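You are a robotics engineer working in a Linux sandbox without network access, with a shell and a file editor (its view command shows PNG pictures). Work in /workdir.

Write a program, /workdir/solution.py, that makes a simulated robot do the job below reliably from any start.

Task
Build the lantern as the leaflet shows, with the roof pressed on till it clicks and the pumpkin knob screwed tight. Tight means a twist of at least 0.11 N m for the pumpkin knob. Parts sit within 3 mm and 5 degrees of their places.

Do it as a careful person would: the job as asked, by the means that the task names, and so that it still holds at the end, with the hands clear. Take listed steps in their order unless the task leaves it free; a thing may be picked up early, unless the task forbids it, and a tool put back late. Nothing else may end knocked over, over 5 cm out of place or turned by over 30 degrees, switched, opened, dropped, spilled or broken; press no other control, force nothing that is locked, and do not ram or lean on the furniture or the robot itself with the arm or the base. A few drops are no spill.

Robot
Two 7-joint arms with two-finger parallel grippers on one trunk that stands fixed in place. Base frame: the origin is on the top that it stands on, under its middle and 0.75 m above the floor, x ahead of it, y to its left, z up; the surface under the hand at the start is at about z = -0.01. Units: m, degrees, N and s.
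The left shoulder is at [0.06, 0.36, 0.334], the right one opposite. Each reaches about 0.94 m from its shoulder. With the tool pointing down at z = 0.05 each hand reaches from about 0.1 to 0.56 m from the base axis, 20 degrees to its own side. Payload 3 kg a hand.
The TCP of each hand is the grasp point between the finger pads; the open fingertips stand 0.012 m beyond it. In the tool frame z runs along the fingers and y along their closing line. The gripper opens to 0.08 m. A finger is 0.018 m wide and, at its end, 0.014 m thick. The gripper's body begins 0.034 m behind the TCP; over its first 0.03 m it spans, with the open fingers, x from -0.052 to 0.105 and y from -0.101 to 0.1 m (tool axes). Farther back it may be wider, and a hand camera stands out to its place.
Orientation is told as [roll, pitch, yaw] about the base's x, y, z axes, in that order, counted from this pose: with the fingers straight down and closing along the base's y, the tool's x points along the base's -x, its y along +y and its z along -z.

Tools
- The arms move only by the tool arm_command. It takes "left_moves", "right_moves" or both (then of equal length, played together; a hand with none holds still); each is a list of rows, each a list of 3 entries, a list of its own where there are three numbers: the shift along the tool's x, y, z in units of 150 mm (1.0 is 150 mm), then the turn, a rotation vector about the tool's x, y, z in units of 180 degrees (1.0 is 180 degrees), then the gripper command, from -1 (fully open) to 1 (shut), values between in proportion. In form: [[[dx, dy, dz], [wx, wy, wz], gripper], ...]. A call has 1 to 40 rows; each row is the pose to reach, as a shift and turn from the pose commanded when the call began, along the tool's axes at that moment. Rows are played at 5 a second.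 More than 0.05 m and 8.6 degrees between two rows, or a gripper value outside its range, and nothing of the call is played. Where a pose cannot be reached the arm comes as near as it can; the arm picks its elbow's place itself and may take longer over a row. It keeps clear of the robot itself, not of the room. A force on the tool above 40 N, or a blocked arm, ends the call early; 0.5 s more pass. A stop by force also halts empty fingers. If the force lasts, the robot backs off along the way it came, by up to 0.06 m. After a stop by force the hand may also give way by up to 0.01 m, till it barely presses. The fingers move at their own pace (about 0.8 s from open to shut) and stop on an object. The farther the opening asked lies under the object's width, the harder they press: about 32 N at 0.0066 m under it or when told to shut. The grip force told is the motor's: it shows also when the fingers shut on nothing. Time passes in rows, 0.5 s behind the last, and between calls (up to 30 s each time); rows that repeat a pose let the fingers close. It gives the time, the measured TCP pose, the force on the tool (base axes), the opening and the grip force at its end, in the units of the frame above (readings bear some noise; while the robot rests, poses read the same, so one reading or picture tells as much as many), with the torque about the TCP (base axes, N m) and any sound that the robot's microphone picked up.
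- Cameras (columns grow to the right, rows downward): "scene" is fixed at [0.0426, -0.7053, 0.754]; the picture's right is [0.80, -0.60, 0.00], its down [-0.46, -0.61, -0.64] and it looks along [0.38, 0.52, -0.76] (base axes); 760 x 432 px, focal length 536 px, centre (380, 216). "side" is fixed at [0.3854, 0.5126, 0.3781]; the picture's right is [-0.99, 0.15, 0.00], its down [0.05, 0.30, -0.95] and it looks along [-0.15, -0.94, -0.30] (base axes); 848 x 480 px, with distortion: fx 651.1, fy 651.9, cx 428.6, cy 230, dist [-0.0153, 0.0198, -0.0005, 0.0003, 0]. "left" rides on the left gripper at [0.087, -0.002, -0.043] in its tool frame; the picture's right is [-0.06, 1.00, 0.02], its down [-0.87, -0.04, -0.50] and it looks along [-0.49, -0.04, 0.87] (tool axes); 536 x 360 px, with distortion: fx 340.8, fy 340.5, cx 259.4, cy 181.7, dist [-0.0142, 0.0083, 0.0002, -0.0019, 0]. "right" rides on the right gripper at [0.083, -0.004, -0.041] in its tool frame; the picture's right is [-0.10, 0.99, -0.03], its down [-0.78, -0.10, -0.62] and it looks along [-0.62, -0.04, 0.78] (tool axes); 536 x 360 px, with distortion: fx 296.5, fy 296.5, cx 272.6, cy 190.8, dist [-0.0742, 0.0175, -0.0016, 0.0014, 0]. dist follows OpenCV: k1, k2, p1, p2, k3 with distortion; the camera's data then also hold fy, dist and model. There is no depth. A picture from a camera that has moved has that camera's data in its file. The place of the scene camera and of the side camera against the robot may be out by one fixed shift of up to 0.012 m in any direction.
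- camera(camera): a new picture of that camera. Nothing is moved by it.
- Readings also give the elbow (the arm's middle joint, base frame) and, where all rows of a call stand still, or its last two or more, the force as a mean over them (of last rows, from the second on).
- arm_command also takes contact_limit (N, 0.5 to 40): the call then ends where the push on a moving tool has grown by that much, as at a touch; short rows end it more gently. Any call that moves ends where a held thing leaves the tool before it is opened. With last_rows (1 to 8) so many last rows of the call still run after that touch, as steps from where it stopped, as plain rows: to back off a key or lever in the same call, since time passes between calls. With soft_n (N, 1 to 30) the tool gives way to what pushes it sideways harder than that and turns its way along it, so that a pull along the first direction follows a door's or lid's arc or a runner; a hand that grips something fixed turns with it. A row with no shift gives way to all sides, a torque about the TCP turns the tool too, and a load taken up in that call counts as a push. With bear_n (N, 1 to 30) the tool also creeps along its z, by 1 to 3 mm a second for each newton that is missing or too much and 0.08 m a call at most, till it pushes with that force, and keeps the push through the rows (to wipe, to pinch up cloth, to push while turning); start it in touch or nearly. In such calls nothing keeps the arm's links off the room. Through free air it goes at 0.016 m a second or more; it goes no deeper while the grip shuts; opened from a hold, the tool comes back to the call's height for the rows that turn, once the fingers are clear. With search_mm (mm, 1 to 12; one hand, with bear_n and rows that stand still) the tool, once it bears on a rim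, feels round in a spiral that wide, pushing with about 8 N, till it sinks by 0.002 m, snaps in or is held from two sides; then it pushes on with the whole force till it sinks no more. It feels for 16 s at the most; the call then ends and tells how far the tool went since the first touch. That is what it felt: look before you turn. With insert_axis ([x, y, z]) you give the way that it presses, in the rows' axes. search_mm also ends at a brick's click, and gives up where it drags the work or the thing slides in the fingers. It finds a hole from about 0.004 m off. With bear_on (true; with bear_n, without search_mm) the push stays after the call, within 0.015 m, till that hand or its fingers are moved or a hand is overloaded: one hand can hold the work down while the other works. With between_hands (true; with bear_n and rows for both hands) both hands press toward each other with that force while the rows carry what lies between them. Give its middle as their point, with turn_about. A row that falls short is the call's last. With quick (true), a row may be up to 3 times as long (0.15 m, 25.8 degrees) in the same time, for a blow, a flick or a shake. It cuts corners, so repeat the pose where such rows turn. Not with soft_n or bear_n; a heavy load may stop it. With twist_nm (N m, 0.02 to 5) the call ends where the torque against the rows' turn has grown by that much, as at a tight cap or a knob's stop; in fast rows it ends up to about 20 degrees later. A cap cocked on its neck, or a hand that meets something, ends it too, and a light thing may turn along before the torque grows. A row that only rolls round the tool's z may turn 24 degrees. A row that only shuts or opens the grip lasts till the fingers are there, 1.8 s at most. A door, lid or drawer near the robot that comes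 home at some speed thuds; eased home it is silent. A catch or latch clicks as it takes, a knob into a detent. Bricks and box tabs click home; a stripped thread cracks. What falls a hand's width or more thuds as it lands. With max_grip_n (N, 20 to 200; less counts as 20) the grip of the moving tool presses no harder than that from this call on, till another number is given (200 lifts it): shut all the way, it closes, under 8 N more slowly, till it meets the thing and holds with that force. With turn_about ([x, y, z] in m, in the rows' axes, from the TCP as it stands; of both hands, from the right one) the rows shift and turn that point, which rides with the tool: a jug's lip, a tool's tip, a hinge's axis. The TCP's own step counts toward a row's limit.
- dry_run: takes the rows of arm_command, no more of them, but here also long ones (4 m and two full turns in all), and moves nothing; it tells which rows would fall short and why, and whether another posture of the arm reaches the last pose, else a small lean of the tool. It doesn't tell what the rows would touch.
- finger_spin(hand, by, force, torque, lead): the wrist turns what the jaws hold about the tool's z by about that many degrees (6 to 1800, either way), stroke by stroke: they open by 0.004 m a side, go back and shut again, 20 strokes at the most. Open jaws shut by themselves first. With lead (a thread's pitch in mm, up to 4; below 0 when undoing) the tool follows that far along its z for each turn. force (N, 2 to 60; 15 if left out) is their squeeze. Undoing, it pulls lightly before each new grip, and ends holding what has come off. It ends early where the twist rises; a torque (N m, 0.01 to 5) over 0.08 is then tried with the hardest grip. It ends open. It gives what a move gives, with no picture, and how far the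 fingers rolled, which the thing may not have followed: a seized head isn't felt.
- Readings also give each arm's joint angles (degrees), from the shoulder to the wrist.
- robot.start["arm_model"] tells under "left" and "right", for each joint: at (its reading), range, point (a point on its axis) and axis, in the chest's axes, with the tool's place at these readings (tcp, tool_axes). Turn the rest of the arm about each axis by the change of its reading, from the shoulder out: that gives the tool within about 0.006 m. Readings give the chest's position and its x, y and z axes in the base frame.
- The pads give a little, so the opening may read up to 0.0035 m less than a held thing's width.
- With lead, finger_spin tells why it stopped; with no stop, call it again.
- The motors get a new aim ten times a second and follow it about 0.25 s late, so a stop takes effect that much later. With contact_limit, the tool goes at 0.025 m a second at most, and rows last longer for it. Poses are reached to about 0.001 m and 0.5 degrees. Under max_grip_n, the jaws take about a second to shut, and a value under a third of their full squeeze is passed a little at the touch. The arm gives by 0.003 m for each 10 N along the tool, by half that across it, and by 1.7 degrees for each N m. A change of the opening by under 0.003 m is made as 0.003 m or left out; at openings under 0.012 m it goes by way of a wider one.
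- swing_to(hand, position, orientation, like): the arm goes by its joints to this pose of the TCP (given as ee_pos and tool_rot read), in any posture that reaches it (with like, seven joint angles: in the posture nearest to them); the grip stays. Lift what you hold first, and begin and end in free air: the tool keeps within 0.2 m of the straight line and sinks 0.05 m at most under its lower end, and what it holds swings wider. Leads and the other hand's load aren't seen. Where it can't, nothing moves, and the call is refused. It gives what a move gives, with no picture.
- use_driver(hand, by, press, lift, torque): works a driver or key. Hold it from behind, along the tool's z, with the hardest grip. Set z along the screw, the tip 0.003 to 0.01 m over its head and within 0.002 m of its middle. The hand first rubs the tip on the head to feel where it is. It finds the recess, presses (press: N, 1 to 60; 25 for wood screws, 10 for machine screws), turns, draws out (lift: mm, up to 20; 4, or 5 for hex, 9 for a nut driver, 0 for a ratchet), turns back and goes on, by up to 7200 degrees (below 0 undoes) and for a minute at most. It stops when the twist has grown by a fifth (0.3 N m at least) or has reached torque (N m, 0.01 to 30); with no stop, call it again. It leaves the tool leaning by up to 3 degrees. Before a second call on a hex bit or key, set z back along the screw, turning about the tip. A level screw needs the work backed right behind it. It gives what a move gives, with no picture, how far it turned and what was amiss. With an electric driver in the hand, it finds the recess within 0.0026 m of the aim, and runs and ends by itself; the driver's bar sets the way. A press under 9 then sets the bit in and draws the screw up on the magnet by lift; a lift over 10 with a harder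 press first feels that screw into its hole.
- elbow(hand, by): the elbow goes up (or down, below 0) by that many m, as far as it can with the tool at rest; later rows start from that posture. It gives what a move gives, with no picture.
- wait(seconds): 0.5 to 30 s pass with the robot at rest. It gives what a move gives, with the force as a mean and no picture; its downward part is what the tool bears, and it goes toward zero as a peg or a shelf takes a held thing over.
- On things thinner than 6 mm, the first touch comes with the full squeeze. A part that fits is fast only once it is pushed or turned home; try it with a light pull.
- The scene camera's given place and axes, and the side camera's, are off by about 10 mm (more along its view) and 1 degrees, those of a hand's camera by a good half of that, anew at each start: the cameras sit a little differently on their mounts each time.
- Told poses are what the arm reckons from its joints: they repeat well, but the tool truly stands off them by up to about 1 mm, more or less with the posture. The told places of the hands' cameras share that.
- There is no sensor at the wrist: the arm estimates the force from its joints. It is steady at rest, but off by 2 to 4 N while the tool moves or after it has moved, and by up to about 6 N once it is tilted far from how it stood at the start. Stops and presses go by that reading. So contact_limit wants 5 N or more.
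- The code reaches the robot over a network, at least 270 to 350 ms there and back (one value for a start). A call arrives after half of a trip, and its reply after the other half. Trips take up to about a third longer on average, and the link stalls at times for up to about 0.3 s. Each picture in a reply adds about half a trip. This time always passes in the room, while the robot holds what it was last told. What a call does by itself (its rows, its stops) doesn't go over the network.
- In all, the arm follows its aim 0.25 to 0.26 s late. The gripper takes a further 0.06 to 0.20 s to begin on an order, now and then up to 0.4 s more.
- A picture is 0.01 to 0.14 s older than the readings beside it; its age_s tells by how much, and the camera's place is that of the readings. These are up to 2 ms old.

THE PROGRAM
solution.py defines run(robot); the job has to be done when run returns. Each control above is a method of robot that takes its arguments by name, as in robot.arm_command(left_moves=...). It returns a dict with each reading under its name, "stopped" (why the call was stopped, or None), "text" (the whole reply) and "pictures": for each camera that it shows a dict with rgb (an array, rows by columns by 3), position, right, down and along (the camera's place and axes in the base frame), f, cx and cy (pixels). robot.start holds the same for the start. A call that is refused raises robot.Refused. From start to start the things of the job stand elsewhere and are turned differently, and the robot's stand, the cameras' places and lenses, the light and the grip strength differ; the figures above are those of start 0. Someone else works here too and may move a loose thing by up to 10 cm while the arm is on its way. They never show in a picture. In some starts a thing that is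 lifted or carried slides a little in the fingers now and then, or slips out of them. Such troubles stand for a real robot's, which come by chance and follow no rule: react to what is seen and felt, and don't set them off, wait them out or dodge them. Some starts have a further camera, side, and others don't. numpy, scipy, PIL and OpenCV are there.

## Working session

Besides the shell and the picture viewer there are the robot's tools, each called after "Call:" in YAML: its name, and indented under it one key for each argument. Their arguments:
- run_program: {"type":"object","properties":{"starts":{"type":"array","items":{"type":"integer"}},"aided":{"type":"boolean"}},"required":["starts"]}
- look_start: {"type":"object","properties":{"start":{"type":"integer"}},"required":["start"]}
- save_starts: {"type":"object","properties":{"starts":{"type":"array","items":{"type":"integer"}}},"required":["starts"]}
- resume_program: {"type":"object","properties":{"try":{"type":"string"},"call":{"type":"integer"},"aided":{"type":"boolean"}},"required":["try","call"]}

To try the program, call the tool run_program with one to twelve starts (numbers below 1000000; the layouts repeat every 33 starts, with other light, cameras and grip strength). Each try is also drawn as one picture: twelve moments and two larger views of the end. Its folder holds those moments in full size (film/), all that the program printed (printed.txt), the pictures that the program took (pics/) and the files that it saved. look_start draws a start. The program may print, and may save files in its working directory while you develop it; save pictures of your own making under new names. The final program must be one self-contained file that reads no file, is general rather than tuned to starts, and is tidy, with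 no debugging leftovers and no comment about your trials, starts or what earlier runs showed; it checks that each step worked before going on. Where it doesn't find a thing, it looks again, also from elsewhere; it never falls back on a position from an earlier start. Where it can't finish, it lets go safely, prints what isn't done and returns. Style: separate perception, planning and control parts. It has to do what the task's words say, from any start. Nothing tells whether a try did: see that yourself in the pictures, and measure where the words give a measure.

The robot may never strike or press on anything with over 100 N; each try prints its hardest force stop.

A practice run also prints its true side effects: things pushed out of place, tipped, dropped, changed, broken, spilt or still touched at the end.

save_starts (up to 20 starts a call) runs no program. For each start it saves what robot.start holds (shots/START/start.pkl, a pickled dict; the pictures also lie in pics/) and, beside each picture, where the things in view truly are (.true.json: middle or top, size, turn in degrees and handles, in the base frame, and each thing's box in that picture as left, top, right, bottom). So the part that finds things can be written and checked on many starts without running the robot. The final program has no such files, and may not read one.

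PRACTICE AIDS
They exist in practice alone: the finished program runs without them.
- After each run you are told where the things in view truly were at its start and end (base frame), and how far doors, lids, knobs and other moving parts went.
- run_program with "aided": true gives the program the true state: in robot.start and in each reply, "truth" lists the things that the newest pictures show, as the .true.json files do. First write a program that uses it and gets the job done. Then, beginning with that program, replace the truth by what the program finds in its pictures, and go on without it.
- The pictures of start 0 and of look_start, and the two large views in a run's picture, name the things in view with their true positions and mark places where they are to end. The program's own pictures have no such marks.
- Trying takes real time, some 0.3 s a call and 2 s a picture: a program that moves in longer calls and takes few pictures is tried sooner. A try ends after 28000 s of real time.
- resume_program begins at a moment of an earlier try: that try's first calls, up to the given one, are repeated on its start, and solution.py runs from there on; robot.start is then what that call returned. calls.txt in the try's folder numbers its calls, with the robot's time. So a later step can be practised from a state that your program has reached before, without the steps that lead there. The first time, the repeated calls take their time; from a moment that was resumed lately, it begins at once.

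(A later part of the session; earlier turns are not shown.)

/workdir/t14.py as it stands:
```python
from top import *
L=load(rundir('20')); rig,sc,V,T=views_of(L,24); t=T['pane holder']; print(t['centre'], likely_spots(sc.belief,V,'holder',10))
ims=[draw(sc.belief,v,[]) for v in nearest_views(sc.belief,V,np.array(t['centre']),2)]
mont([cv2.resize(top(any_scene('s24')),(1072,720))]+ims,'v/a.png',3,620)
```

```bash
cd /workdir && cat lib.py t5lib.py t5.py why.py top.py t13.py ed.py; ls runs | tail -30 | tr '\n' ' '
```

```text
import os; os.environ['OMP_NUM_THREADS']='1'; os.environ['OPENBLAS_NUM_THREADS']='1'
import glob,pickle,sys,time
for f in sorted(glob.glob('/workdir/src/*.py')): exec(compile(open(f).read(),f,'exec'))
from mont import mont
from lay import truth
np.set_printoptions(suppress=True,linewidth=220,precision=4)
def load(run):
    L=pickle.load(open(glob.glob(f'/workdir/runs/{int(run):03d}_*')[0]+'/log.pkl','rb'))
    for n,k,r in L:
        if isinstance(r,dict):
            for p in (r.get('pictures') or {}).values():
                if p['rgb'].ndim==1: p['rgb']=cv2.imdecode(p['rgb'],1)
    return L
def startno(run): return int(glob.glob(f'/workdir/runs/{int(run):03d}_*')[0].split('start')[1])
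def load(run):
    d=run if '/' in str(run) else sorted(glob.glob(f'/workdir/runs/*{run}'))[-1]
    L=pickle.load(open(d+'/log.pkl','rb'))
    for n,k,r in L:
        if isinstance(r,dict):
            for p in (r.get('pictures') or {}).values():
                if p['rgb'].ndim==1: p['rgb']=cv2.imdecode(p['rgb'],1)
    return L
TN={'frame':'lantern frame','roof':'lantern roof','candle':'battery candle','knob':'pumpkin knob','holder':'pane holder',**{k:k for k in PANES}}
class Fake:
    def __init__(s,st): s.start=st
def views_of(L,limit=99):
    rig=Rig(Fake(L[0][2])); sc=Scene(); V=[]; T={}
    for n,k,r in L[1:]:
        if not isinstance(r,dict): continue
        if 'left_ee_pos' in r: rig.reading=r
        if n=='camera':
            for t in r.get('truth') or []: T.setdefault(t['name'],t)
            h=k['camera']; p=r['pictures'][h]; B=rig.arms[h].bracket; V.append(View(p,h,sc.stand(h,rig.joints(h),camera_pose(p)@inverse(B)),B,rig.balls()))
            if len(V)>=limit: break
    return rig,sc,V,T
def draw(b,v,names=None,s=2):
    im=cv2.resize((v.light**(1/2.2)*150).clip(0,255).astype(np.uint8)[...,::-1],None,fx=s,fy=s,interpolation=cv2.INTER_CUBIC)
    for n in names or b.parts():
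        if not in_view(b,v,n): continue
        o=visible_outline(b,v,n)
        if not len(o[0]): continue
        r,w,_,_=edge_terms(b,v,n,o,2)
        for a,x,c in zip(v.project(b.camera(v),apply(b.place(n),o[0]))[0],r,w): cv2.circle(im,tuple((a*s+(s-1)/2).round().astype(int)),1,(0,255,0) if abs(x)<1.2 and c>.15 else (0,0,255),-1)
    return im
DEBUG=lambda *a: None
def rundir(run): return run if '/' in run else sorted(glob.glob(f'/workdir/runs/*_start{run}'))[-1]
def looks(d,every=1):
    """(call, belief, view, truth) for all looks of a run"""
    L=load(d); F,S=pickle.load(open(d+'/fits.pkl','rb')); rig=Rig(Fake(L[0][2])); F={f[0]:f for f in F}
    for n,f in list(F.items())[::every]:
        if len(f[3])>2: continue
        b=Belief(f[1],f[2],np.zeros((6*len(f[1]),)*2))
        for j,(h,st) in enumerate(f[3]):
            k=n-len(f[3])+1+j; rig.reading=[r for c,_,r in L[:k] if isinstance(r,dict) and 'left_ee_pos' in r][-1]
            yield k,b,View(L[k][2]['pictures'][h],h,st,rig.arms[h].bracket,rig.balls()),L[k][2].get('truth')
import lib; from lib import *
ON_TABLE=on_table("frame")
def truth_scene(n):
    S=pickle.load(open(f'shots/{n}/start.pkl','rb')); T=truth(n); D={t['name']:t for t in T}
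    sc=Scene(); z=D['lantern frame']['foot_top_z'][0]; b=sc.belief; b.poses['table']=pose((0,0,z))
    for k,v in TN.items():
        if v in D: b.put(k,'table',upright(*D[v]['centre'][:2],.007*(k in PANES),D[v]['yaw']*DEG),ON_TABLE)
    pp=np.array([b.poses[k][:3,3] for k in PANES]); b.put('holder','table',upright(*pp.mean(0)[:2],0,yaw_of(b.poses['green pane'])),ON_TABLE)
    for k in PANES:
        l=inverse(b.poses['holder'])@b.poses[k]; b.put(k,'holder',min(HOLDER_SLOTS,key=lambda s:abs(s[1,3]-l[1,3])),ON_TABLE)
    sc.homes={k:b.place(k)[:3,3] for k in('frame','holder')}
    P=[]
    for t in T:
        if t['name'] in TN.values(): continue
        s=np.array(t['size'])/2; X=upright(*t['centre'][:2],z,t['yaw']*DEG)
        if 'leaflet' in t['name']: P.append(apply(X,[(x,-.0965-.004+h*.577,h) for x in np.arange(-.215,.215,.008) for h in np.arange(0,.28,.007)]))
        else: P.append(apply(X,block(0,(-s[0],s[0]),(-s[1],s[1]),(0,min(.165,2*(t['foot_top_z'][1]-z)))).skin(.008)))
    sc.clutter=np.vstack(P)
    return Planner({h:Arm(h,S) for h in HANDS},sc)
def desc(m):
    return '%s%.1f'%(m.hand[0].upper(),m.cost)+''.join(' %s%.0f'%(k,v) for k,v,e in(('t',np.arcsin(m.grasp[2,0])/DEG,1),('r',np.arcsin(m.grasp[2,1])/DEG,1),('s',m.grasp[0,3]/MM,9),('q',m.postures[-1,4]/DEG,30)) if abs(v)>e)
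def seat(name,first=0):
    if name in PANES: return pose(rot=turn(2,(first-list(PANES).index(name))*np.pi/2))@pose((0,SLOT,FLOOR))
    return pose((0,0,{'candle':FLOOR,'roof':ROOF_SEAT,'knob':ROOF_SEAT+BOSS_TOP}[name]))
def state_scene(s,k=-1):
    d=rundir(str(s)); F,S=pickle.load(open(d+'/fits.pkl','rb')); st=S[k][2]; sc=Scene(); sc.belief=Belief(st['poses'],st['parents'],st['cov']); sc.stances,sc.clutter,sc.homes=st['stances'],st['clutter'],st['homes']
    sc.serial=itertools.count(10000); S0=pickle.load(open(d+'/log.pkl','rb'))[0][2]
    return Planner({h:Arm(h,S0) for h in HANDS},sc)
def any_scene(a): return state_scene(a[1:],0 if a[0]=='f' else -1) if a[0] in 'sf' else truth_scene(int(a))
_any=any_scene
def any_scene(a):
    if a[0]!='r': return _any(a)
    d=rundir(a[1:]); F,S=pickle.load(open(d+'/fits.pkl','rb'))
    pl=state_scene(a[1:]) if S else truth_scene(int(a[1:])); P,faces,T=pickle.load(open(f'/tmp/raw{a[1:]}.pkl','rb')); z=pl.scene.level()
    t=T['limb holder']; X=upright(*t['centre'][:2],z,t['yaw']*DEG)
    arms=[apply(X,[(x,y,.08+(x+.01)*1.7*(x>-.01)) for x in np.arange(-.03,.025,.003)]) for y in (-.005,.005,.039,.049)]
    P=np.vstack([P]+arms); pl.scene.clutter=np.vstack([faces]+[P+np.outer(P[:,2]-z,UP)*s for s in(-.6,-.4,-.2,0)]); return pl
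from t5lib import *
for n in sys.argv[1:]:
    pl=any_scene(n); sc=pl.scene; b=sc.belief; t=time.time(); out=[]
    for name in SEATS:
        o=''; m=pl.shove(name)
        if m:
            c=b.parents[m.name]; s=m.place[:3,3]-b.place(m.name)[:3,3]; b.poses[c]=shifted(b.poses[c],s); o+='SHOVE %s by %s %s %s; '%(c,m.name,(s[:2]/MM).round(),desc(m))
        m=pl.transfer(name,sc.place(name),sc.seat(name))
        if price(m)>4 and name not in PANES:
            r=pl.relay(name)
            if price(r)+1<price(m): o+=desc(r)+'>>'; b.put(name,None,r.place,ON_TABLE); m=pl.transfer(name,sc.place(name),sc.seat(name))
        out.append(o+(desc(m) if m else 'NONE')); b.put(name,*SEATS[name],ON_TABLE)
    print(n,'%.0fs'%(time.time()-t),' | '.join(out),flush=True)
from t5lib import *
pl=any_scene(sys.argv[1]); name=sys.argv[2]; src=pl.scene.place(name); c,H=grasps(name); T=(src@H).reshape(-1,4,4); Hh=H.reshape(-1,4,4)
for k in SEATS:
    if k==name: break
    pl.scene.belief.put(k,*SEATS[k],ON_TABLE)
if len(sys.argv)>3: T=(pl.scene.seat(name)@H).reshape(-1,4,4)
for h in HANDS:
    sp=pl.space(h,HANDLING[name].opening,without=[name]); room=sp.hand_room(T); ok=np.flatnonzero(room>-.002); print(h,len(ok),(room>.002).sum()); out=[]
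    for k in ok[np.argsort(-room[ok])][:150]:
        i,q=sp.arm.solve(T[k][None],2*DEG)
        if not len(q): continue
        q=q[np.isfinite(sp.awkwardness(q))]
        if not len(q): continue
        ar=sp.arm_room(q); j=ar.argmax(); balls=sp.arm.balls(q[j]); g=Hh[k]
        parts=[sp.gaps(balls[7:26]).min(),between(balls[:26],sp.fixed),between(balls[15:26],np.vstack([sp.arm.foot,sp.keep_out])),between(balls[20:],balls[:7])]
        tr=sp.hand_room(np.array([backed(T[k],APPROACH),backed(T[k],NEAR),shifted(T[k],HOP*UP)]))
        out.append((min(room[k]-.002,ar[j]-.012,tr.min()-.002),'tilt %.0f yaw %.0f room %.1f %s arm %.1f'%(np.arcsin(g[2,0])/DEG,yaw_of(T[k])/DEG,room[k]/MM,(tr/MM).round(),ar[j]/MM),(np.array(parts)/MM).round(),(q[j]/DEG).round()))
    for o in sorted(out,key=lambda o:-o[0])[:4]: print('  ',*o[1:])
from t5lib import *
def top(pl,balls=None,s=600):
    im=np.full((int(.85*s),int(1.0*s),3),255,np.uint8); px=lambda p:(int((.2-p[1])*s),int((.7-p[0])*s))
    for p in np.vstack([pl.scene.clutter,POLE_FOOT.skin,pl.arms['right'].plate]): cv2.circle(im,px(p),1,(int(200-p[2]*600),)*3,-1)
    col={'frame':(0,0,0),'roof':(90,40,0),'candle':(120,200,220),'knob':(0,100,255),'holder':(90,150,200),'yellow pane':(0,220,220),'purple pane':(200,0,150),'green pane':(0,180,0),'orange pane':(0,60,255)}
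    for k in sorted(pl.scene.belief.parts(),key=lambda k:k in PANES):
        for p in apply(pl.scene.belief.place(k),SHAPES[k].skin): cv2.circle(im,px(p),1,col[k],-1)
    cv2.circle(im,px((.06,-.36)),int(.06*s),(0,0,0))
    for b in ([] if balls is None else balls): cv2.circle(im,px(b),int(b[3]*s),(255,0,0))
    return im
if __name__=='__main__': mont([top(any_scene(n)) for n in sys.argv[1:]],'v/a.png',3,600)
from t5lib import *
import inspect
src=open('src/26_relief.py').read(); src=src[src.index('def map_clutter'):src.index('    columns = [')]+'    return points, np.vstack(faces)\n'; exec(src.replace('map_clutter','raw'))
ims=[]
for s in sys.argv[1:]:
    d=rundir(s); L=load(d); F,S=pickle.load(open(d+'/fits.pkl','rb')); f=[f for f in F if len(f[3])>2][-1]; rig,sc,V,T=views_of(L,len(f[3])); b=Belief(f[1],f[2])
    P,faces=raw(b,V,np.vstack([TRUNK]+[a.foot for a in rig.arms.values()]),np.random.default_rng(0)); pickle.dump((P,faces,T),open(f'/tmp/raw{s}.pkl','wb'))
    im=np.full((260,900,3),255,np.uint8)
    for k,(nm,ax) in enumerate((('limb holder',1),('stone tomb',1),('stone tomb',0))):
        t=T[nm]; Q=apply(inverse(upright(*t['centre'][:2],t['foot_top_z'][0],t['yaw']*DEG)),P); Q=Q[(abs(Q[:,0])<.07)&(abs(Q[:,1])<(.14 if k==0 else .06))]
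        for p in Q: cv2.circle(im,(int(150+300*k+p[ax]*1000),int(250-p[2]*1000)),2,(0,0,0),-1)
    for z in (70,86,137,178): cv2.line(im,(0,250-z),(900,250-z),(0,0,255))
    cv2.putText(im,s,(3,20),0,.7,(0,0,0)); ims.append(im)
mont(ims,'v/a.png',2,900)
import glob
def _find(a):
    hits=[f for f in glob.glob('/workdir/src/*.py')+['/workdir/exp/dev.py'] for _ in range(open(f).read().count(a))]
    if len(hits)!=1: print('EDIT FAILED',len(hits),repr(a[:90])); return None,None
    return hits[0],open(hits[0]).read()
def sub(a,b):
    f,s=_find(a)
    if f: open(f,'w').write(s.replace(a,b))
def span(a,z,b):
    f,s=_find(a)
    if f:
        i=s.index(a); j=s.find(z,i+1) if z else len(s)
        if j<0: print('EDIT FAILED end',repr(z)); open('/tmp/lost.txt','w').write(b); return
        open(f,'w').write(s[:i]+b+s[j:])
    else: open('/tmp/lost.txt','w').write(b)
022_start3 022_start5 022_start6 022_start7 022_start8 023_start0 023_start6 024_start6 025_start0 025_start10 025_start11 025_start12 025_start13 025_start3 025_start4 025_start6 025_start8 025_start9 026_start14 026_start15 026_start16 026_start17 026_start18 026_start19 026_start20 026_start21 026_start22 026_start23 026_start24 026_start25 
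```

```bash
cd /workdir && ./mk exp/dev.py && timeout 500 python3 t14.py; ./p5 s24 s12
```

```text
[0.228, -0.064, 0.008] [[ 0.695 -0.42  -0.005]
 [ 0.21  -0.055 -0.005]
 [ 0.435  0.495 -0.005]
 [ 0.545 -0.335 -0.005]]
s24 20s L0.0 | NONE | L5.3 t30 s28 | L8.3 t45 s32 | NONE | L0.6 | R3.8 t28>>L0.7
s12 66s L4.2 | L1.5 s15 | L1.6 s15 | NONE | L5.3 t-30 s18 | L0.3 | L2.4 t-10>>L0.9
```

Call:
run_program:
  starts: [26,27,28,29,30,31,32,1,2,5,7,3]
  aided: true

```text
start 26: the program ran to its end; ended at 1177 s after 721 calls; force stops 0; side effects: none; picture: runs/027_start26/film.png
truly, at the start (base frame, m): lantern frame middle [0.148, -0.166, 0.044], turned 32.0 degrees; battery candle middle [0.311, -0.008, 0.034], turned 142.0 degrees; orange pane middle [0.204, 0.089, 0.043], turned -94.0 degrees; green pane middle [0.246, 0.086, 0.043], turned -94.0 degrees; purple pane middle [0.108, 0.097, 0.043], turned -94.0 degrees; yellow pane middle [0.154, 0.093, 0.043], turned -94.0 degrees; lantern roof middle [0.254, -0.343, 0.029], turned -176.0 degrees; pumpkin knob middle [0.337, -0.16, 0.013], turned -135.0 degrees; green spider leg middle [0.263, 0.271, 0.031], turned -83.0 degrees; skeleton arm middle [0.21, -0.474, 0.094], turned -83.0 degrees; thumb knob middle [0.317, 0.239, 0.018], turned 66.0 degrees; sweet dish middle [0.354, 0.352, 0.013], turned 110.0 degrees; spider leaflet middle [0.497, 0.512, 0.131], turned -83.0 degrees; green leg holder middle [0.197, 0.291, 0.011], turned -83.0 degrees; lantern leaflet middle [0.51, -0.087, 0.131], turned -84.0 degrees; green spider leg middle [0.138, 0.256, 0.031], turned -83.0 degrees
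truly, at the end (base frame, m): lantern frame middle [0.148, -0.166, 0.044], turned 26.0 degrees; battery candle middle [0.148, -0.167, 0.048], turned 167.0 degrees; orange pane middle [0.105, -0.187, 0.051], turned 116.0 degrees; green pane middle [0.169, -0.209, 0.051], turned 26.0 degrees; purple pane middle [0.191, -0.144, 0.051], turned -64.0 degrees; yellow pane middle [0.127, -0.123, 0.051], turned -154.0 degrees; lantern roof middle [0.148, -0.166, 0.114], turned 116.0 degrees; pumpkin knob middle [0.148, -0.166, 0.151], turned -154.0 degrees; pane holder middle [0.179, 0.091, 0.007], turned -94.0 degrees; skeleton leg middle [0.131, -0.464, 0.043], turned -83.0 degrees; skeleton arm middle [0.21, -0.474, 0.094], turned -83.0 degrees; skeleton arm middle [0.253, -0.469, 0.094], turned -83.0 degrees; limb holder middle [0.21, -0.478, 0.033], turned -83.0 degrees; skeleton leg middle [0.136, -0.511, 0.043], turned -83.0 degrees; lantern leaflet middle [0.51, -0.087, 0.131], turned -84.0 degrees; skull middle [0.004, -0.519, 0.021], turned -120.0 degrees

start 27: the program ran to its end; ended at 798 s after 441 calls; force stops 0; side effects: lantern roof is still touched; picture: runs/027_start27/film.png
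truly, at the start (base frame, m): lantern frame middle [0.291, -0.127, 0.038], turned -98.0 degrees; battery candle middle [0.174, -0.101, 0.028], turned 24.0 degrees; orange pane middle [0.271, -0.321, 0.037], turned 98.0 degrees; green pane middle [0.367, -0.308, 0.037], turned 98.0 degrees; purple pane middle [0.317, -0.315, 0.037], turned -82.0 degrees; yellow pane middle [0.408, -0.303, 0.037], turned -82.0 degrees; lantern roof middle [0.243, 0.055, 0.023], turned 87.0 degrees; pumpkin knob middle [0.156, -0.254, 0.007], turned 15.0 degrees; lantern leaflet middle [0.562, -0.181, 0.125], turned -88.0 degrees; skeleton leaflet middle [0.397, -0.63, 0.125], turned -115.0 degrees; skeleton arm middle [0.22, -0.493, 0.088], turned -90.0 degrees; skeleton arm middle [0.176, -0.493, 0.088], turned -90.0 degrees; thumb knob middle [0.387, 0.143, 0.012], turned 44.0 degrees; limb holder middle [0.175, -0.497, 0.027], turned -90.0 degrees; pane holder middle [0.342, -0.312, 0.001], turned -82.0 degrees; skeleton leg middle [0.099, -0.521, 0.037], turned -90.0 degrees
truly, at the end (base frame, m): lantern frame middle [0.291, -0.127, 0.038], turned -98.0 degrees; battery candle middle [0.291, -0.128, 0.042], turned -134.0 degrees; orange pane middle [0.243, -0.12, 0.045], turned -99.0 degrees; green pane middle [0.283, -0.175, 0.045], turned 172.0 degrees; purple pane middle [0.338, -0.134, 0.045], turned -98.0 degrees; yellow pane middle [0.298, -0.08, 0.045], turned 172.0 degrees; lantern roof middle [0.291, -0.127, 0.159], turned 172.0 degrees; pumpkin knob middle [0.156, -0.254, 0.007], turned 15.0 degrees; thumb knob middle [0.387, 0.143, 0.012], turned 44.0 degrees; lantern leaflet middle [0.562, -0.181, 0.125], turned -88.0 degrees; pane holder middle [0.342,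 -0.312, 0.001], turned -82.0 degrees; green spider leg middle [0.31, 0.242, 0.025], turned -90.0 degrees; green spider leg middle [0.268, 0.242, 0.025], turned -90.0 degrees; green spider leg middle [0.226, 0.241, 0.025], turned -90.0 degrees; green spider leg middle [0.184, 0.241, 0.025], turned -90.0 degrees; green leg holder middle [0.247, 0.27, 0.005], turned -90.0 degrees

start 28: the program ran to its end; ended at 557 s after 334 calls; force stops 0; side effects: none; picture: runs/027_start28/film.png
truly, at the start (base frame, m): lantern frame middle [0.356, -0.251, 0.041], turned -173.0 degrees; battery candle middle [0.202, -0.297, 0.03], turned 94.0 degrees; orange pane middle [0.351, -0.092, 0.039], turned -82.0 degrees; green pane middle [0.256, -0.105, 0.039], turned -82.0 degrees; purple pane middle [0.392, -0.086, 0.039], turned -82.0 degrees; yellow pane middle [0.301, -0.099, 0.039], turned -82.0 degrees; lantern roof middle [0.351, -0.474, 0.026], turned 119.0 degrees; pumpkin knob middle [0.172, -0.418, 0.009], turned -67.0 degrees; lantern leaflet middle [0.606, -0.144, 0.127], turned -77.0 degrees; skeleton arm middle [0.318, -0.63, 0.09], turned -84.0 degrees; skeleton arm middle [0.274, -0.635, 0.09], turned -84.0 degrees; skeleton leaflet middle [0.537, -0.748, 0.127], turned -101.0 degrees; limb holder middle [0.274, -0.639, 0.03], turned -84.0 degrees; skeleton leg middle [0.195, -0.624, 0.039], turned -84.0 degrees; thumb knob middle [0.378, 0.028, 0.014], turned 85.0 degrees; skeleton leg middle [0.201, -0.671, 0.039], turned -84.0 degrees
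truly, at the end (base frame, m): lantern frame middle [0.356, -0.251, 0.041], turned -173.0 degrees; battery candle middle [0.356, -0.252, 0.044], turned 41.0 degrees; orange pane middle [0.351, -0.092, 0.039], turned -82.0 degrees; green pane middle [0.197, -0.155, -0.004], turned -76.0 degrees; purple pane middle [0.404, -0.245, 0.047], turned -83.0 degrees; yellow pane middle [0.349, -0.204, 0.047], turned -173.0 degrees; lantern roof middle [0.351, -0.474, 0.026], turned 119.0 degrees; pumpkin knob middle [0.172, -0.418, 0.009], turned -67.0 degrees; pane holder middle [0.326, -0.095, 0.004], turned -82.0 degrees; thumb knob middle [0.378, 0.028, 0.014], turned 85.0 degrees; green spider leg middle [0.208, 0.096, 0.027], turned -84.0 degrees; green spider leg middle [0.25, 0.1, 0.027], turned -84.0 degrees; green spider leg middle [0.292, 0.105, 0.027], turned -84.0 degrees; green spider leg middle [0.333, 0.109, 0.027], turned -84.0 degrees; green leg holder middle [0.268, 0.131, 0.007], turned -84.0 degrees; lantern leaflet middle [0.606, -0.144, 0.127], turned -77.0 degrees

start 29: the program ran to its end; ended at 1636 s after 1004 calls; force stops 0; side effects: none; picture: runs/027_start29/film.png
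truly, at the start (base frame, m): lantern frame middle [0.149, -0.185, 0.039], turned -130.0 degrees; battery candle middle [0.294, -0.425, 0.029], turned -87.0 degrees; orange pane middle [0.331, -0.031, 0.038], turned 101.0 degrees; green pane middle [0.286, -0.04, 0.038], turned -79.0 degrees; purple pane middle [0.421, -0.013, 0.038], turned -79.0 degrees; yellow pane middle [0.38, -0.021, 0.038], turned 101.0 degrees; lantern roof middle [0.356, -0.332, 0.024], turned -95.0 degrees; pumpkin knob middle [0.2, -0.361, 0.008], turned 41.0 degrees; skeleton arm middle [0.215, -0.551, 0.089], turned -94.0 degrees; skeleton arm middle [0.171, -0.548, 0.089], turned -94.0 degrees; skeleton leaflet middle [0.39, -0.708, 0.126], turned -87.0 degrees; limb holder middle [0.17, -0.552, 0.028], turned -94.0 degrees; skeleton leg middle [0.095, -0.522, 0.038], turned -94.0 degrees; skeleton leg middle [0.092, -0.57, 0.038], turned -94.0 degrees; lantern leaflet middle [0.551, -0.25, 0.126], turned -94.0 degrees; stone tomb middle [0.143, -0.707, 0.082], turned -57.0 degrees
truly, at the end (base frame, m): lantern frame middle [0.148, -0.153, 0.039], turned -146.0 degrees; battery candle middle [0.147, -0.153, 0.043], turned 98.0 degrees; orange pane middle [0.108, -0.18, 0.046], turned -56.0 degrees; green pane middle [0.175, -0.193, 0.046], turned -146.0 degrees; purple pane middle [0.188, -0.125, 0.046], turned -56.0 degrees; yellow pane middle [0.12, -0.113, 0.046], turned 34.0 degrees; lantern roof middle [0.148, -0.153, 0.109], turned -146.0 degrees; pumpkin knob middle [0.148, -0.153, 0.146], turned 75.0 degrees; pane holder middle [0.355, -0.026, 0.002], turned -79.0 degrees; green spider leg middle [0.237, 0.183, 0.026], turned -94.0 degrees; green spider leg middle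 [0.279, 0.18, 0.026], turned -94.0 degrees; skeleton leg middle [0.095, -0.522, 0.038], turned -94.0 degrees; green spider leg middle [0.321, 0.177, 0.026], turned -94.0 degrees; skeleton arm middle [0.171, -0.548, 0.089], turned -94.0 degrees; skeleton arm middle [0.215, -0.551, 0.089], turned -94.0 degrees; lantern leaflet middle [0.551, -0.25, 0.126], turned -94.0 degrees

start 30: the program ran to its end; ended at 1247 s after 782 calls; force stops 0; side effects: none; picture: runs/027_start30/film.png
truly, at the start (base frame, m): lantern frame middle [0.259, -0.095, 0.037], turned 81.0 degrees; battery candle middle [0.178, -0.332, 0.026], turned 119.0 degrees; orange pane middle [0.302, 0.088, 0.036], turned 98.0 degrees; green pane middle [0.165, 0.068, 0.036], turned -82.0 degrees; purple pane middle [0.26, 0.082, 0.036], turned 98.0 degrees; yellow pane middle [0.211, 0.075, 0.036], turned -82.0 degrees; lantern roof middle [0.364, -0.255, 0.022], turned 73.0 degrees; pumpkin knob middle [0.408, -0.403, 0.005], turned -52.0 degrees; lantern leaflet middle [0.543, -0.099, 0.124], turned -82.0 degrees; thumb knob middle [0.365, 0.165, 0.01], turned 56.0 degrees; skeleton leaflet middle [0.513, -0.669, 0.124], turned -78.0 degrees; green spider leg middle [0.311, 0.245, 0.023], turned -84.0 degrees; sweet dish middle [0.407, 0.299, 0.005], turned 96.0 degrees; skeleton arm middle [0.296, -0.495, 0.087], turned -84.0 degrees
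truly, at the end (base frame, m): lantern frame middle [0.258, -0.095, 0.037], turned 77.0 degrees; battery candle middle [0.258, -0.094, 0.04], turned 61.0 degrees; orange pane middle [0.248, -0.141, 0.044], turned -13.0 degrees; green pane middle [0.305, -0.105, 0.044], turned -103.0 degrees; purple pane middle [0.269, -0.048, 0.044], turned 167.0 degrees; yellow pane middle [0.212, -0.083, 0.044], turned -103.0 degrees; lantern roof middle [0.258, -0.095, 0.108], turned 166.0 degrees; pumpkin knob middle [0.258, -0.095, 0.145], turned 69.0 degrees; pane holder middle [0.235, 0.078, 0.0], turned -82.0 degrees; lantern leaflet middle [0.543, -0.099, 0.124], turned -82.0 degrees; thumb knob middle [0.365, 0.165, 0.01], turned 56.0 degrees; green spider leg middle [0.311, 0.245, 0.023], turned -84.0 degrees; green spider leg middle [0.269, 0.241, 0.023], turned -84.0 degrees; green spider leg middle [0.227, 0.236, 0.023], turned -84.0 degrees; green spider leg middle [0.185, 0.231, 0.023], turned -84.0 degrees; sweet dish middle [0.407, 0.299, 0.005], turned 96.0 degrees

start 31: the program ran to its end; ended at 1224 s after 718 calls; force stops 0; side effects: none; picture: runs/027_start31/film.png
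truly, at the start (base frame, m): lantern frame middle [0.254, -0.123, 0.038], turned -2.0 degrees; battery candle middle [0.074, -0.158, 0.028], turned -88.0 degrees; orange pane middle [0.329, -0.419, 0.037], turned 10.0 degrees; green pane middle [0.314, -0.329, 0.037], turned -170.0 degrees; purple pane middle [0.306, -0.283, 0.037], turned -170.0 degrees; yellow pane middle [0.322, -0.378, 0.037], turned 10.0 degrees; lantern roof middle [0.251, 0.054, 0.023], turned -164.0 degrees; pumpkin knob middle [0.203, -0.364, 0.007], turned -136.0 degrees; lantern leaflet middle [0.529, -0.081, 0.125], turned -78.0 degrees; skeleton arm middle [0.231, -0.516, 0.088], turned -84.0 degrees; skeleton leaflet middle [0.434, -0.671, 0.125], turned -75.0 degrees; skeleton arm middle [0.187, -0.521, 0.088], turned -84.0 degrees; limb holder middle [0.187, -0.525, 0.027], turned -84.0 degrees; pane holder middle [0.318, -0.353, 0.001], turned -170.0 degrees; skeleton leg middle [0.108, -0.508, 0.037], turned -84.0 degrees; thumb knob middle [0.378, 0.174, 0.012], turned 84.0 degrees
truly, at the end (base frame, m): lantern frame middle [0.254, -0.122, 0.038], turned -8.0 degrees; orange pane middle [0.206, -0.116, 0.045], turned -98.0 degrees; green pane middle [0.247, -0.17, 0.045], turned 172.0 degrees; purple pane middle [0.301, -0.128, 0.045], turned -97.0 degrees; yellow pane middle [0.259, -0.075, 0.045], turned -8.0 degrees; lantern roof middle [0.254, -0.122, 0.108], turned 172.0 degrees; pumpkin knob middle [0.254, -0.122, 0.145], turned -177.0 degrees; lantern leaflet middle [0.529, -0.081, 0.125], turned -78.0 degrees; pane holder middle [0.318, -0.354, 0.001], turned -170.0 degrees; thumb knob middle [0.378, 0.174, 0.012], turned 84.0 degrees; skeleton leg middle [0.108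, -0.508, 0.037], turned -84.0 degrees; green spider leg middle [0.214, 0.219, 0.025], turned -84.0 degrees; green spider leg middle [0.256, 0.223, 0.025], turned -84.0 degrees; green spider leg middle [0.172, 0.215, 0.025], turned -84.0 degrees; skeleton arm middle [0.187, -0.521, 0.088], turned -84.0 degrees; skeleton arm middle [0.231, -0.516, 0.088], turned -84.0 degrees

start 32: the program ran to its end; ended at 1090 s after 693 calls; force stops 0; side effects: none; picture: runs/027_start32/film.png
truly, at the start (base frame, m): lantern frame middle [0.328, -0.21, 0.043], turned 27.0 degrees; battery candle middle [0.217, -0.4, 0.033], turned -51.0 degrees; orange pane middle [0.224, -0.093, 0.042], turned 107.0 degrees; green pane middle [0.356, -0.052, 0.042], turned -73.0 degrees; purple pane middle [0.316, -0.065, 0.042], turned 107.0 degrees; yellow pane middle [0.268, -0.08, 0.042], turned -73.0 degrees; lantern roof middle [0.36, -0.419, 0.028], turned 105.0 degrees; pumpkin knob middle [0.189, -0.244, 0.012], turned -22.0 degrees; lantern leaflet middle [0.575, -0.153, 0.13], turned -93.0 degrees; thumb knob middle [0.418, 0.018, 0.017], turned 95.0 degrees; skeleton arm middle [0.221, -0.593, 0.093], turned -92.0 degrees; skeleton arm middle [0.177, -0.592, 0.093], turned -92.0 degrees; green spider leg middle [0.343, 0.136, 0.03], turned -92.0 degrees; pane holder middle [0.292, -0.072, 0.006], turned -73.0 degrees; sweet dish middle [0.447, 0.208, 0.012], turned 86.0 degrees; limb holder middle [0.176, -0.596, 0.032], turned -92.0 degrees
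truly, at the end (base frame, m): lantern frame middle [0.328, -0.21, 0.043], turned 24.0 degrees; battery candle middle [0.328, -0.21, 0.047], turned -57.0 degrees; orange pane middle [0.284, -0.229, 0.05], turned 114.0 degrees; green pane middle [0.347, -0.254, 0.05], turned -157.0 degrees; purple pane middle [0.372, -0.191, 0.05], turned 114.0 degrees; yellow pane middle [0.309, -0.166, 0.05], turned -156.0 degrees; lantern roof middle [0.328, -0.21, 0.113], turned -157.0 degrees; pumpkin knob middle [0.328, -0.21, 0.15], turned -163.0 degrees; pane holder middle [0.292, -0.072, 0.006], turned -73.0 degrees; lantern leaflet middle [0.575, -0.153, 0.13], turned -93.0 degrees; thumb knob middle [0.418, 0.018, 0.017], turned 95.0 degrees; green spider leg middle [0.217, 0.141, 0.03], turned -92.0 degrees; green spider leg middle [0.343, 0.136, 0.03], turned -92.0 degrees; green spider leg middle [0.301, 0.138, 0.03], turned -92.0 degrees; green spider leg middle [0.259, 0.139, 0.03], turned -92.0 degrees; skeleton arm middle [0.221, -0.593, 0.093], turned -92.0 degrees

start 1: the program ran to its end; ended at 1233 s after 740 calls; force stops 0; side effects: none; picture: runs/027_start1/film.png
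truly, at the start (base frame, m): lantern frame middle [0.362, -0.481, 0.042], turned -85.0 degrees; battery candle middle [0.449, -0.59, 0.031], turned -3.0 degrees; orange pane middle [0.308, -0.336, 0.04], turned 81.0 degrees; green pane middle [0.403, -0.351, 0.04], turned 81.0 degrees; purple pane middle [0.444, -0.357, 0.04], turned -99.0 degrees; yellow pane middle [0.353, -0.343, 0.04], turned -99.0 degrees; lantern roof middle [0.182, -0.625, 0.027], turned -23.0 degrees; pumpkin knob middle [0.45, -0.464, 0.01], turned 179.0 degrees; spider leaflet middle [0.618, 0.122, 0.128], turned -86.0 degrees; pane holder middle [0.378, -0.347, 0.005], turned -99.0 degrees; sweet dish middle [0.472, -0.059, 0.01], turned 94.0 degrees; lantern leaflet middle [0.632, -0.407, 0.128], turned -92.0 degrees; thumb knob middle [0.43, -0.143, 0.015], turned 96.0 degrees; green spider leg middle [0.373, -0.109, 0.028], turned -86.0 degrees; skeleton arm middle [0.329, -0.847, 0.091], turned -86.0 degrees; skeleton arm middle [0.285, -0.85, 0.091], turned -86.0 degrees
truly, at the end (base frame, m): lantern frame middle [0.334, -0.504, 0.042], turned -90.0 degrees; battery candle middle [0.334, -0.503, 0.045], turned 11.0 degrees; orange pane middle [0.287, -0.504, 0.048], turned 90.0 degrees; green pane middle [0.334, -0.552, 0.048], turned 0.0 degrees; purple pane middle [0.382, -0.504, 0.048], turned -90.0 degrees; yellow pane middle [0.334, -0.456, 0.048], turned 180.0 degrees; lantern roof middle [0.334, -0.504, 0.112], turned 0.0 degrees; pumpkin knob middle [0.334, -0.504, 0.149], turned -31.0 degrees; pane holder middle [0.377, -0.347, 0.005], turned -99.0 degrees; thumb knob middle [0.43, -0.143, 0.015], turned 96.0 degrees; green spider leg middle [0.373, -0.109, 0.028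], turned -86.0 degrees; green spider leg middle [0.331, -0.111, 0.028], turned -86.0 degrees; green spider leg middle [0.289, -0.114, 0.028], turned -86.0 degrees; green spider leg middle [0.247, -0.117, 0.028], turned -86.0 degrees; green leg holder middle [0.308, -0.085, 0.008], turned -86.0 degrees; lantern leaflet middle [0.632, -0.407, 0.128], turned -92.0 degrees

start 2: the program ran to its end; ended at 1090 s after 711 calls; force stops 0; side effects: none; picture: runs/027_start2/film.png
truly, at the start (base frame, m): lantern frame middle [0.328, -0.143, 0.039], turned -30.0 degrees; battery candle middle [0.143, -0.075, 0.028], turned 46.0 degrees; orange pane middle [0.27, 0.025, 0.037], turned 84.0 degrees; green pane middle [0.366, 0.015, 0.037], turned 84.0 degrees; purple pane middle [0.407, 0.01, 0.037], turned -96.0 degrees; yellow pane middle [0.316, 0.02, 0.037], turned -96.0 degrees; lantern roof middle [0.332, -0.311, 0.024], turned -100.0 degrees; pumpkin knob middle [0.176, -0.197, 0.007], turned 163.0 degrees; lantern leaflet middle [0.593, -0.085, 0.125], turned -77.0 degrees; skeleton arm middle [0.316, -0.529, 0.088], turned -84.0 degrees; skeleton leaflet middle [0.527, -0.667, 0.125], turned -79.0 degrees; thumb knob middle [0.417, 0.125, 0.012], turned 98.0 degrees; limb holder middle [0.272, -0.537, 0.028], turned -84.0 degrees; pane holder middle [0.341, 0.018, 0.002], turned -96.0 degrees; sweet dish middle [0.435, 0.253, 0.007], turned 97.0 degrees; green spider leg middle [0.337, 0.211, 0.025], turned -84.0 degrees
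truly, at the end (base frame, m): lantern frame middle [0.328, -0.143, 0.039], turned -33.0 degrees; battery candle middle [0.327, -0.143, 0.042], turned 102.0 degrees; orange pane middle [0.302, -0.183, 0.045], turned 147.0 degrees; green pane middle [0.368, -0.169, 0.045], turned 57.0 degrees; purple pane middle [0.354, -0.103, 0.045], turned -33.0 degrees; yellow pane middle [0.288, -0.117, 0.045], turned -123.0 degrees; lantern roof middle [0.328, -0.143, 0.109], turned 146.0 degrees; pumpkin knob middle [0.328, -0.143, 0.146], turned 172.0 degrees; pane holder middle [0.341, 0.017, 0.002], turned -96.0 degrees; lantern leaflet middle [0.593, -0.085, 0.125], turned -77.0 degrees; thumb knob middle [0.417, 0.125, 0.012], turned 98.0 degrees; skull middle [0.108, -0.506, 0.016], turned -113.0 degrees; skeleton leg middle [0.194, -0.521, 0.037], turned -84.0 degrees; green spider leg middle [0.295, 0.207, 0.025], turned -84.0 degrees; green spider leg middle [0.253, 0.203, 0.025], turned -84.0 degrees; green spider leg middle [0.337, 0.211, 0.025], turned -84.0 degrees

start 5: the program did not end by itself; ended at 645 s after 395 calls; force stops 0; side effects: lantern knob is still touched; picture: runs/027_start5/film.png
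truly, at the start (base frame, m): lantern frame middle [0.308, -0.135, 0.043], turned -121.0 degrees; battery candle middle [0.16, -0.119, 0.033], turned -59.0 degrees; orange pane middle [0.353, -0.309, 0.042], turned -98.0 degrees; green pane middle [0.262, -0.295, 0.042], turned 82.0 degrees; purple pane middle [0.303, -0.301, 0.042], turned -98.0 degrees; yellow pane middle [0.399, -0.316, 0.042], turned 82.0 degrees; lantern roof middle [0.222, 0.061, 0.028], turned -7.0 degrees; pumpkin knob middle [0.117, -0.191, 0.012], turned 132.0 degrees; lantern leaflet middle [0.571, -0.126, 0.13], turned -97.0 degrees; skeleton arm middle [0.266, -0.47, 0.093], turned -90.0 degrees; skeleton arm middle [0.222, -0.471, 0.093], turned -90.0 degrees; skeleton leaflet middle [0.422, -0.663, 0.13], turned -94.0 degrees; limb holder middle [0.221, -0.475, 0.032], turned -90.0 degrees; skeleton leg middle [0.145, -0.499, 0.042], turned -90.0 degrees; thumb knob middle [0.452, 0.15, 0.017], turned 57.0 degrees; skeleton leg middle [0.144, -0.451, 0.042], turned -90.0 degrees
truly, at the end (base frame, m): lantern frame middle [0.308, -0.135, 0.043], turned -121.0 degrees; battery candle middle [0.308, -0.136, 0.047], turned -105.0 degrees; orange pane middle [0.283, -0.176, 0.05], turned -31.0 degrees; green pane middle [0.349, -0.16, 0.05], turned 58.0 degrees; purple pane middle [0.333, -0.094, 0.05], turned 149.0 degrees; yellow pane middle [0.267, -0.11, 0.05], turned 59.0 degrees; lantern roof middle [0.308, -0.135, 0.113], turned -121.0 degrees; pumpkin knob middle [0.309, -0.135, 0.195], turned 146.0 degrees; pane holder middle [0.33, -0.305, 0.006], turned 81.0 degrees; lantern leaflet middle [0.571, -0.126, 0.13], turned -97.0 degrees; skeleton arm middle [0.266, -0.47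, 0.093], turned -90.0 degrees; thumb knob middle [0.452, 0.15, 0.017], turned 57.0 degrees; skeleton arm middle [0.222, -0.471, 0.093], turned -90.0 degrees; skeleton leg middle [0.144, -0.451, 0.042], turned -90.0 degrees; limb holder middle [0.221, -0.475, 0.032], turned -90.0 degrees; skeleton leg middle [0.145, -0.499, 0.042], turned -90.0 degrees
0.8, 4.2, 6.7] 0.2 g 0.0349 39.1 
  #375 arm_command left 608.9 [0.3084, -0.1353, 0.1293] [-0.1, 0.1, -151.2] q [ 60  19   3 126  -2  35 -86]  F [0.2, 0.8, -0.1] 0.19 g 0.0479 0.1 
  #376 arm_command left 611.2 [0.308, -0.1348, 0.1867] [-0.1, 0.1, -151.2] q [ 60  12   4 126  -2  42 -87]  F [-0.1, 0.4, -1.2] -0.08 g 0.0479 0.0 
  #378 camera left cpu 48
  #379 camera right cpu 49
  update frame=45/45~0+44/71~27 holder=86/88~1+44/48~2 knob=13/14~1+17/18~0 *roof=177/223~44+72/90~16
  seated roof [[-0.33, 0.05, -0.57], [-0.12, -0.08, -0.46], [-0.29, -0.12, -0.58], [-0.16, 0.09, -0.45]]
STEP knob at 379 cpu 49
  PLAN knob [('left', 0.6, [-83, 35, -1, -124, 1, 158, 35]), None]
  #380 arm_command left 616.5 [0.308, -0.135, 0.1866] [-0.1, 0.1, -151.2] q [ 60  12   4 126  -2  42 -87]  F [-0.2, 0.4, -1.1] -0.08 g 0.0419 0.1 
  #381 swing_to right 618.8 [0.4426, -0.4146, 0.3428] [-26.2, -40.8, 105.5] q [ -20  -27   -7  150   47   70 -144] dq 1 F [-0.6, 2.2, 1.3] -0.44 g 0.08 0.0 
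  #382 swing_to right 621.7 [0.3402, -0.7533, 0.6353] [-5.8, -27.8, 10.6] q [-59 -19  -4 100  23  84 -72] dq 2 F [0.7, 0.9, 1.4] -0.24 g 0.08 0.1 
  #383 swing_to right 625.1 [-0.0106, -0.7643, 0.9051] [0.0, -40.2, -100.1] q [-102  -10    1   50    0  100    0] dq 2 F [-0.6, -0.3, 0.9] -0.04 g 0.08 0.1 
  #384 swing_to left 627.4 [0.1166, -0.1907, 0.0989] [-0.1, 0.1, -120.1] q [ 82  23   2 126  -1  31 -35] dq 1 F [1.4, 0.5, 0.2] 0.07 g 0.0419 0.1 
  #386 camera left cpu 50
  update frame=3/22~19 holder=27/30~2 *knob=48/49~1
  #387 dry_run left {}
  #388 arm_command left 632.9 [0.1164, -0.191, 0.0437] [-0.1, 0.1, -120.2] q [ 82  30   2 125  -2  25 -34]  F [-0.3, -1.4, 0.7] 0.13 g 0.0419 0.1 
  #390 camera left cpu 50
  update *knob=54/61~4
  #391 arm_command left 637.0 [0.1173, -0.1912, 0.014] [-0.1, 0.1, -120.2] q [ 82  35   2 124  -3  22 -34]  F [-0.7, -0.9, 0.1] 0.2 g 0.0419 0.1 
  #392 arm_command left 638.5 [0.1167, -0.1911, 0.0143] [-0.1, 0.1, -120.2] q [ 82  35   2 124  -3  22 -34]  F [-0.6, -1.2, 0.1] 0.17 g 0.0296 39.0 
  #393 arm_command left 641.7 [0.1168, -0.1908, 0.0994] [-0.1, 0.1, -120.2] q [ 82  23   2 126  -1  31 -35]  F [-0.5, 1.7, -0.1] 0.04 g 0.0296 39.4 
STEP knob at 393 cpu 50
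  #394 swing_to left 643.2 [0.1669, -0.1843, 0.171] [6.6, -1.0, -131.8] q [ 78  12   2 130  -7  31 -47] dq 2 F [-1.9, 0.1, -1.6] 0.02 g 0.0296 38.7 
  #395 swing_to left 644.5 [0.3094, -0.1352, 0.1978] [-0.1, -0.1, -106.6] q [ 63  11   0 125   0  43 -44] dq 1 F [-0.5, 1.2, -1.4] 0.0 g 0.0296 38.9

start 7: the program ran to its end; ended at 1278 s after 778 calls; force stops 0; side effects: none; picture: runs/027_start7/film.png
truly, at the start (base frame, m): lantern frame middle [0.314, -0.271, 0.043], turned -94.0 degrees; battery candle middle [0.175, -0.244, 0.032], turned -42.0 degrees; orange pane middle [0.328, -0.017, 0.041], turned 120.0 degrees; green pane middle [0.248, -0.063, 0.041], turned -60.0 degrees; purple pane middle [0.292, -0.038, 0.041], turned 120.0 degrees; yellow pane middle [0.208, -0.086, 0.041], turned -60.0 degrees; lantern roof middle [0.298, -0.439, 0.028], turned -88.0 degrees; pumpkin knob middle [0.162, -0.45, 0.011], turned -123.0 degrees; lantern leaflet middle [0.569, -0.221, 0.129], turned -88.0 degrees; thumb knob middle [0.454, 0.043, 0.016], turned 99.0 degrees; skeleton arm middle [0.23, -0.632, 0.092], turned -90.0 degrees; sweet dish middle [0.427, 0.134, 0.011], turned 88.0 degrees; green spider leg middle [0.331, 0.101, 0.029], turned -90.0 degrees; skeleton arm middle [0.186, -0.632, 0.092], turned -90.0 degrees; green spider leg middle [0.289, 0.102, 0.029], turned -90.0 degrees; pane holder middle [0.27, -0.05, 0.006], turned -60.0 degrees
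truly, at the end (base frame, m): lantern frame middle [0.316, -0.271, 0.043], turned -105.0 degrees; battery candle middle [0.316, -0.271, 0.046], turned -26.0 degrees; orange pane middle [0.27, -0.259, 0.049], turned -105.0 degrees; green pane middle [0.304, -0.317, 0.049], turned 165.0 degrees; purple pane middle [0.362, -0.282, 0.049], turned 75.0 degrees; yellow pane middle [0.328, -0.224, 0.049], turned 166.0 degrees; lantern roof middle [0.316, -0.271, 0.113], turned -105.0 degrees; pumpkin knob middle [0.316, -0.271, 0.15], turned -48.0 degrees; lantern leaflet middle [0.569, -0.221, 0.129], turned -88.0 degrees; pane holder middle [0.27, -0.05, 0.006], turned -60.0 degrees; thumb knob middle [0.454, 0.043, 0.016], turned 99.0 degrees; green spider leg middle [0.331, 0.101, 0.029], turned -90.0 degrees; green spider leg middle [0.289, 0.102, 0.029], turned -90.0 degrees

start 3: the program ran to its end; ended at 1045 s after 656 calls; force stops 0; side effects: none; picture: runs/027_start3/film.png
truly, at the start (base frame, m): lantern frame middle [0.296, -0.17, 0.04], turned 77.0 degrees; battery candle middle [0.126, -0.217, 0.029], turned 129.0 degrees; orange pane middle [0.374, -0.391, 0.038], turned 94.0 degrees; green pane middle [0.237, -0.401, 0.038], turned -86.0 degrees; purple pane middle [0.333, -0.394, 0.038], turned 94.0 degrees; yellow pane middle [0.283, -0.398, 0.038], turned -86.0 degrees; lantern roof middle [0.244, -0.01, 0.025], turned 94.0 degrees; pumpkin knob middle [0.156, -0.127, 0.008], turned 156.0 degrees; skeleton arm middle [0.191, -0.557, 0.089], turned -96.0 degrees; skeleton leaflet middle [0.397, -0.75, 0.126], turned -46.0 degrees; pane holder middle [0.308, -0.396, 0.003], turned -86.0 degrees; skeleton arm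 middle [0.147, -0.553, 0.089], turned -96.0 degrees; lantern leaflet middle [0.541, -0.267, 0.126], turned -91.0 degrees; limb holder middle [0.146, -0.556, 0.029], turned -96.0 degrees; thumb knob middle [0.421, 0.07, 0.013], turned 35.0 degrees; skeleton leg middle [0.072, -0.524, 0.038], turned -96.0 degrees
truly, at the end (base frame, m): lantern frame middle [0.296, -0.169, 0.04], turned 70.0 degrees; battery candle middle [0.295, -0.17, 0.043], turned 154.0 degrees; orange pane middle [0.28, -0.215, 0.046], turned -20.0 degrees; green pane middle [0.341, -0.185, 0.046], turned 70.0 degrees; purple pane middle [0.312, -0.124, 0.046], turned 160.0 degrees; yellow pane middle [0.251, -0.153, 0.046], turned -110.0 degrees; lantern roof middle [0.296, -0.169, 0.11], turned -20.0 degrees; pumpkin knob middle [0.296, -0.169, 0.147], turned 61.0 degrees; lantern leaflet middle [0.541, -0.267, 0.126], turned -91.0 degrees; pane holder middle [0.332, -0.394, 0.003], turned -86.0 degrees; thumb knob middle [0.421, 0.07, 0.013], turned 35.0 degrees; skeleton arm middle [0.191, -0.557, 0.089], turned -96.0 degrees; skeleton arm middle [0.147, -0.553, 0.089], turned -96.0 degrees; green spider leg middle [0.322, 0.167, 0.026], turned -96.0 degrees; green spider leg middle [0.364, 0.162, 0.026], turned -96.0 degrees; green spider leg middle [0.281, 0.171, 0.026], turned -96.0 degrees
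```

```bash
cd /workdir && ./dg; python3 top.py f24 f12 f14 f16 f10 20
```

```text
start1 [candle@67] [yellow@104] [purple@164] [green@221] [orange@281] [roof@327] ref@345 ~'snap'}@389 [knob@395] Done: ['candle', 'yellow pane', 'purple pane', 'green pane', 'orange pane', 'roof', 'knob']@740
start2 [candle@66] [yellow@112] [purple@158] [green@205] [orange@249] [roof@294] <the held thing left the tool@306> SLIP roof [ 0. -0. 77.]@309 !the roof slipped out of the fingers@309 <the held thing left the tool@319> SLIP roof [-0.  0. 45.]@322 !the roof slipped out of the fingers@322 <the held thing left the tool@333> SLIP roof [-0.  0. 34.]@336 !the roof slipped out of the fingers@336 ~'snap'}@387 [knob@393] Done: ['candle', 'yellow pane', 'purple pane', 'green pane', 'orange pane', 'roof', 'knob']@711
start3 [candle@67] [yellow@106] [purple@157] [green@194] [orange@256] [roof@299] !the frame was not where it had been@337 ~'snap'}@374 [knob@380] Done: ['candle', 'yellow pane', 'purple pane', 'green pane', 'orange pane', 'roof', 'knob']@656
start5 [candle@67] [yellow@126] [purple@168] [green@225] [orange@281] [roof@323] ~'snap'}@373 [knob@379]
start7 [candle@67] [yellow@116] [purple@175] [green@222] [orange@265] [roof@307] !the roof was not where it had been@328 ref@347 ~'snap'}@421 [knob@427] !the frame was not where it had been@769 Done: ['candle', 'yellow pane', 'purple pane', 'green pane', 'orange pane', 'roof', 'knob']@778
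start26 [candle@63] [yellow@119] [purple@175] [green@236] [orange@284] ref@295 [roof@333] ~'snap'}@413 [knob@419] Done: ['candle', 'yellow pane', 'purple pane', 'green pane', 'orange pane', 'roof', 'knob']@721
start27 [candle@67] [yellow@137] [purple@181] [green@238] [orange@294] !the left arm finds no way@314 !the left arm finds no way@316 ref@319 [roof@365] !the roof was not where it had been@397 !the roof was not where it had been@406 !the roof was not where it had been@414 !the roof was not where it had been@423 !the roof was not where it had been@432 !the roof was not where it had been@441 Done: ['candle', 'yellow pane', 'purple pane', 'green pane', 'orange pane']@441
start28 [candle@68] [yellow@126] [purple@181] [green@240] <the held thing left the tool@254> !a swing fell short: stopped (left hand): the held thing left the tool; the commanded pose is now the measured@254 SLIP green pane [ 105. -195.  118.]@262 !the green pane slipped out of the fingers@262 !the green pane was not where it had been@279 !the green pane was not where it had been@298 !the green pane was not where it had been@316 !the green pane was not where it had been@334 Done: ['candle', 'yellow pane', 'purple pane']@334
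start29 [candle@66] !the candle was not where it had been@81 [yellow@148] [purple@191] [green@238] [orange@278] [roof@605] ~'snap'}@638 [knob@643] Done: ['candle', 'yellow pane', 'purple pane', 'green pane', 'orange pane', 'roof', 'knob']@1004
start30 [candle@66] ref@86 [yellow@132] [purple@184] [green@222] [orange@272] [roof@329] !the roof was not where it had been@347 !the roof was not where it had been@355 ~'snap'}@507 [knob@513] ~'pop'}@555 Done: ['candle', 'yellow pane', 'purple pane', 'green pane', 'orange pane', 'roof', 'knob']@782
start31 [candle@68] [yellow@107] [purple@159] [green@218] [orange@259] ref@277 [roof@312] <the held thing left the tool@327> !a swing fell short: stopped (left hand): the held thing left the tool; the commanded pose is now the measured@327 SLIP roof [   3. -177.  135.]@334 !the roof slipped out of the fingers@334 !the roof was not where it had been@346 ~'snap'}@398 [knob@404] !the left hand cannot get at the knob that way@412 Done: ['candle', 'yellow pane', 'purple pane', 'green pane', 'orange pane', 'roof', 'knob']@718
start32 [candle@67] [yellow@128] [purple@175] [green@216] [orange@260] [roof@305] ~'snap'}@362 [knob@368] Done: ['candle', 'yellow pane', 'purple pane', 'green pane', 'orange pane', 'roof', 'knob']@693
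```

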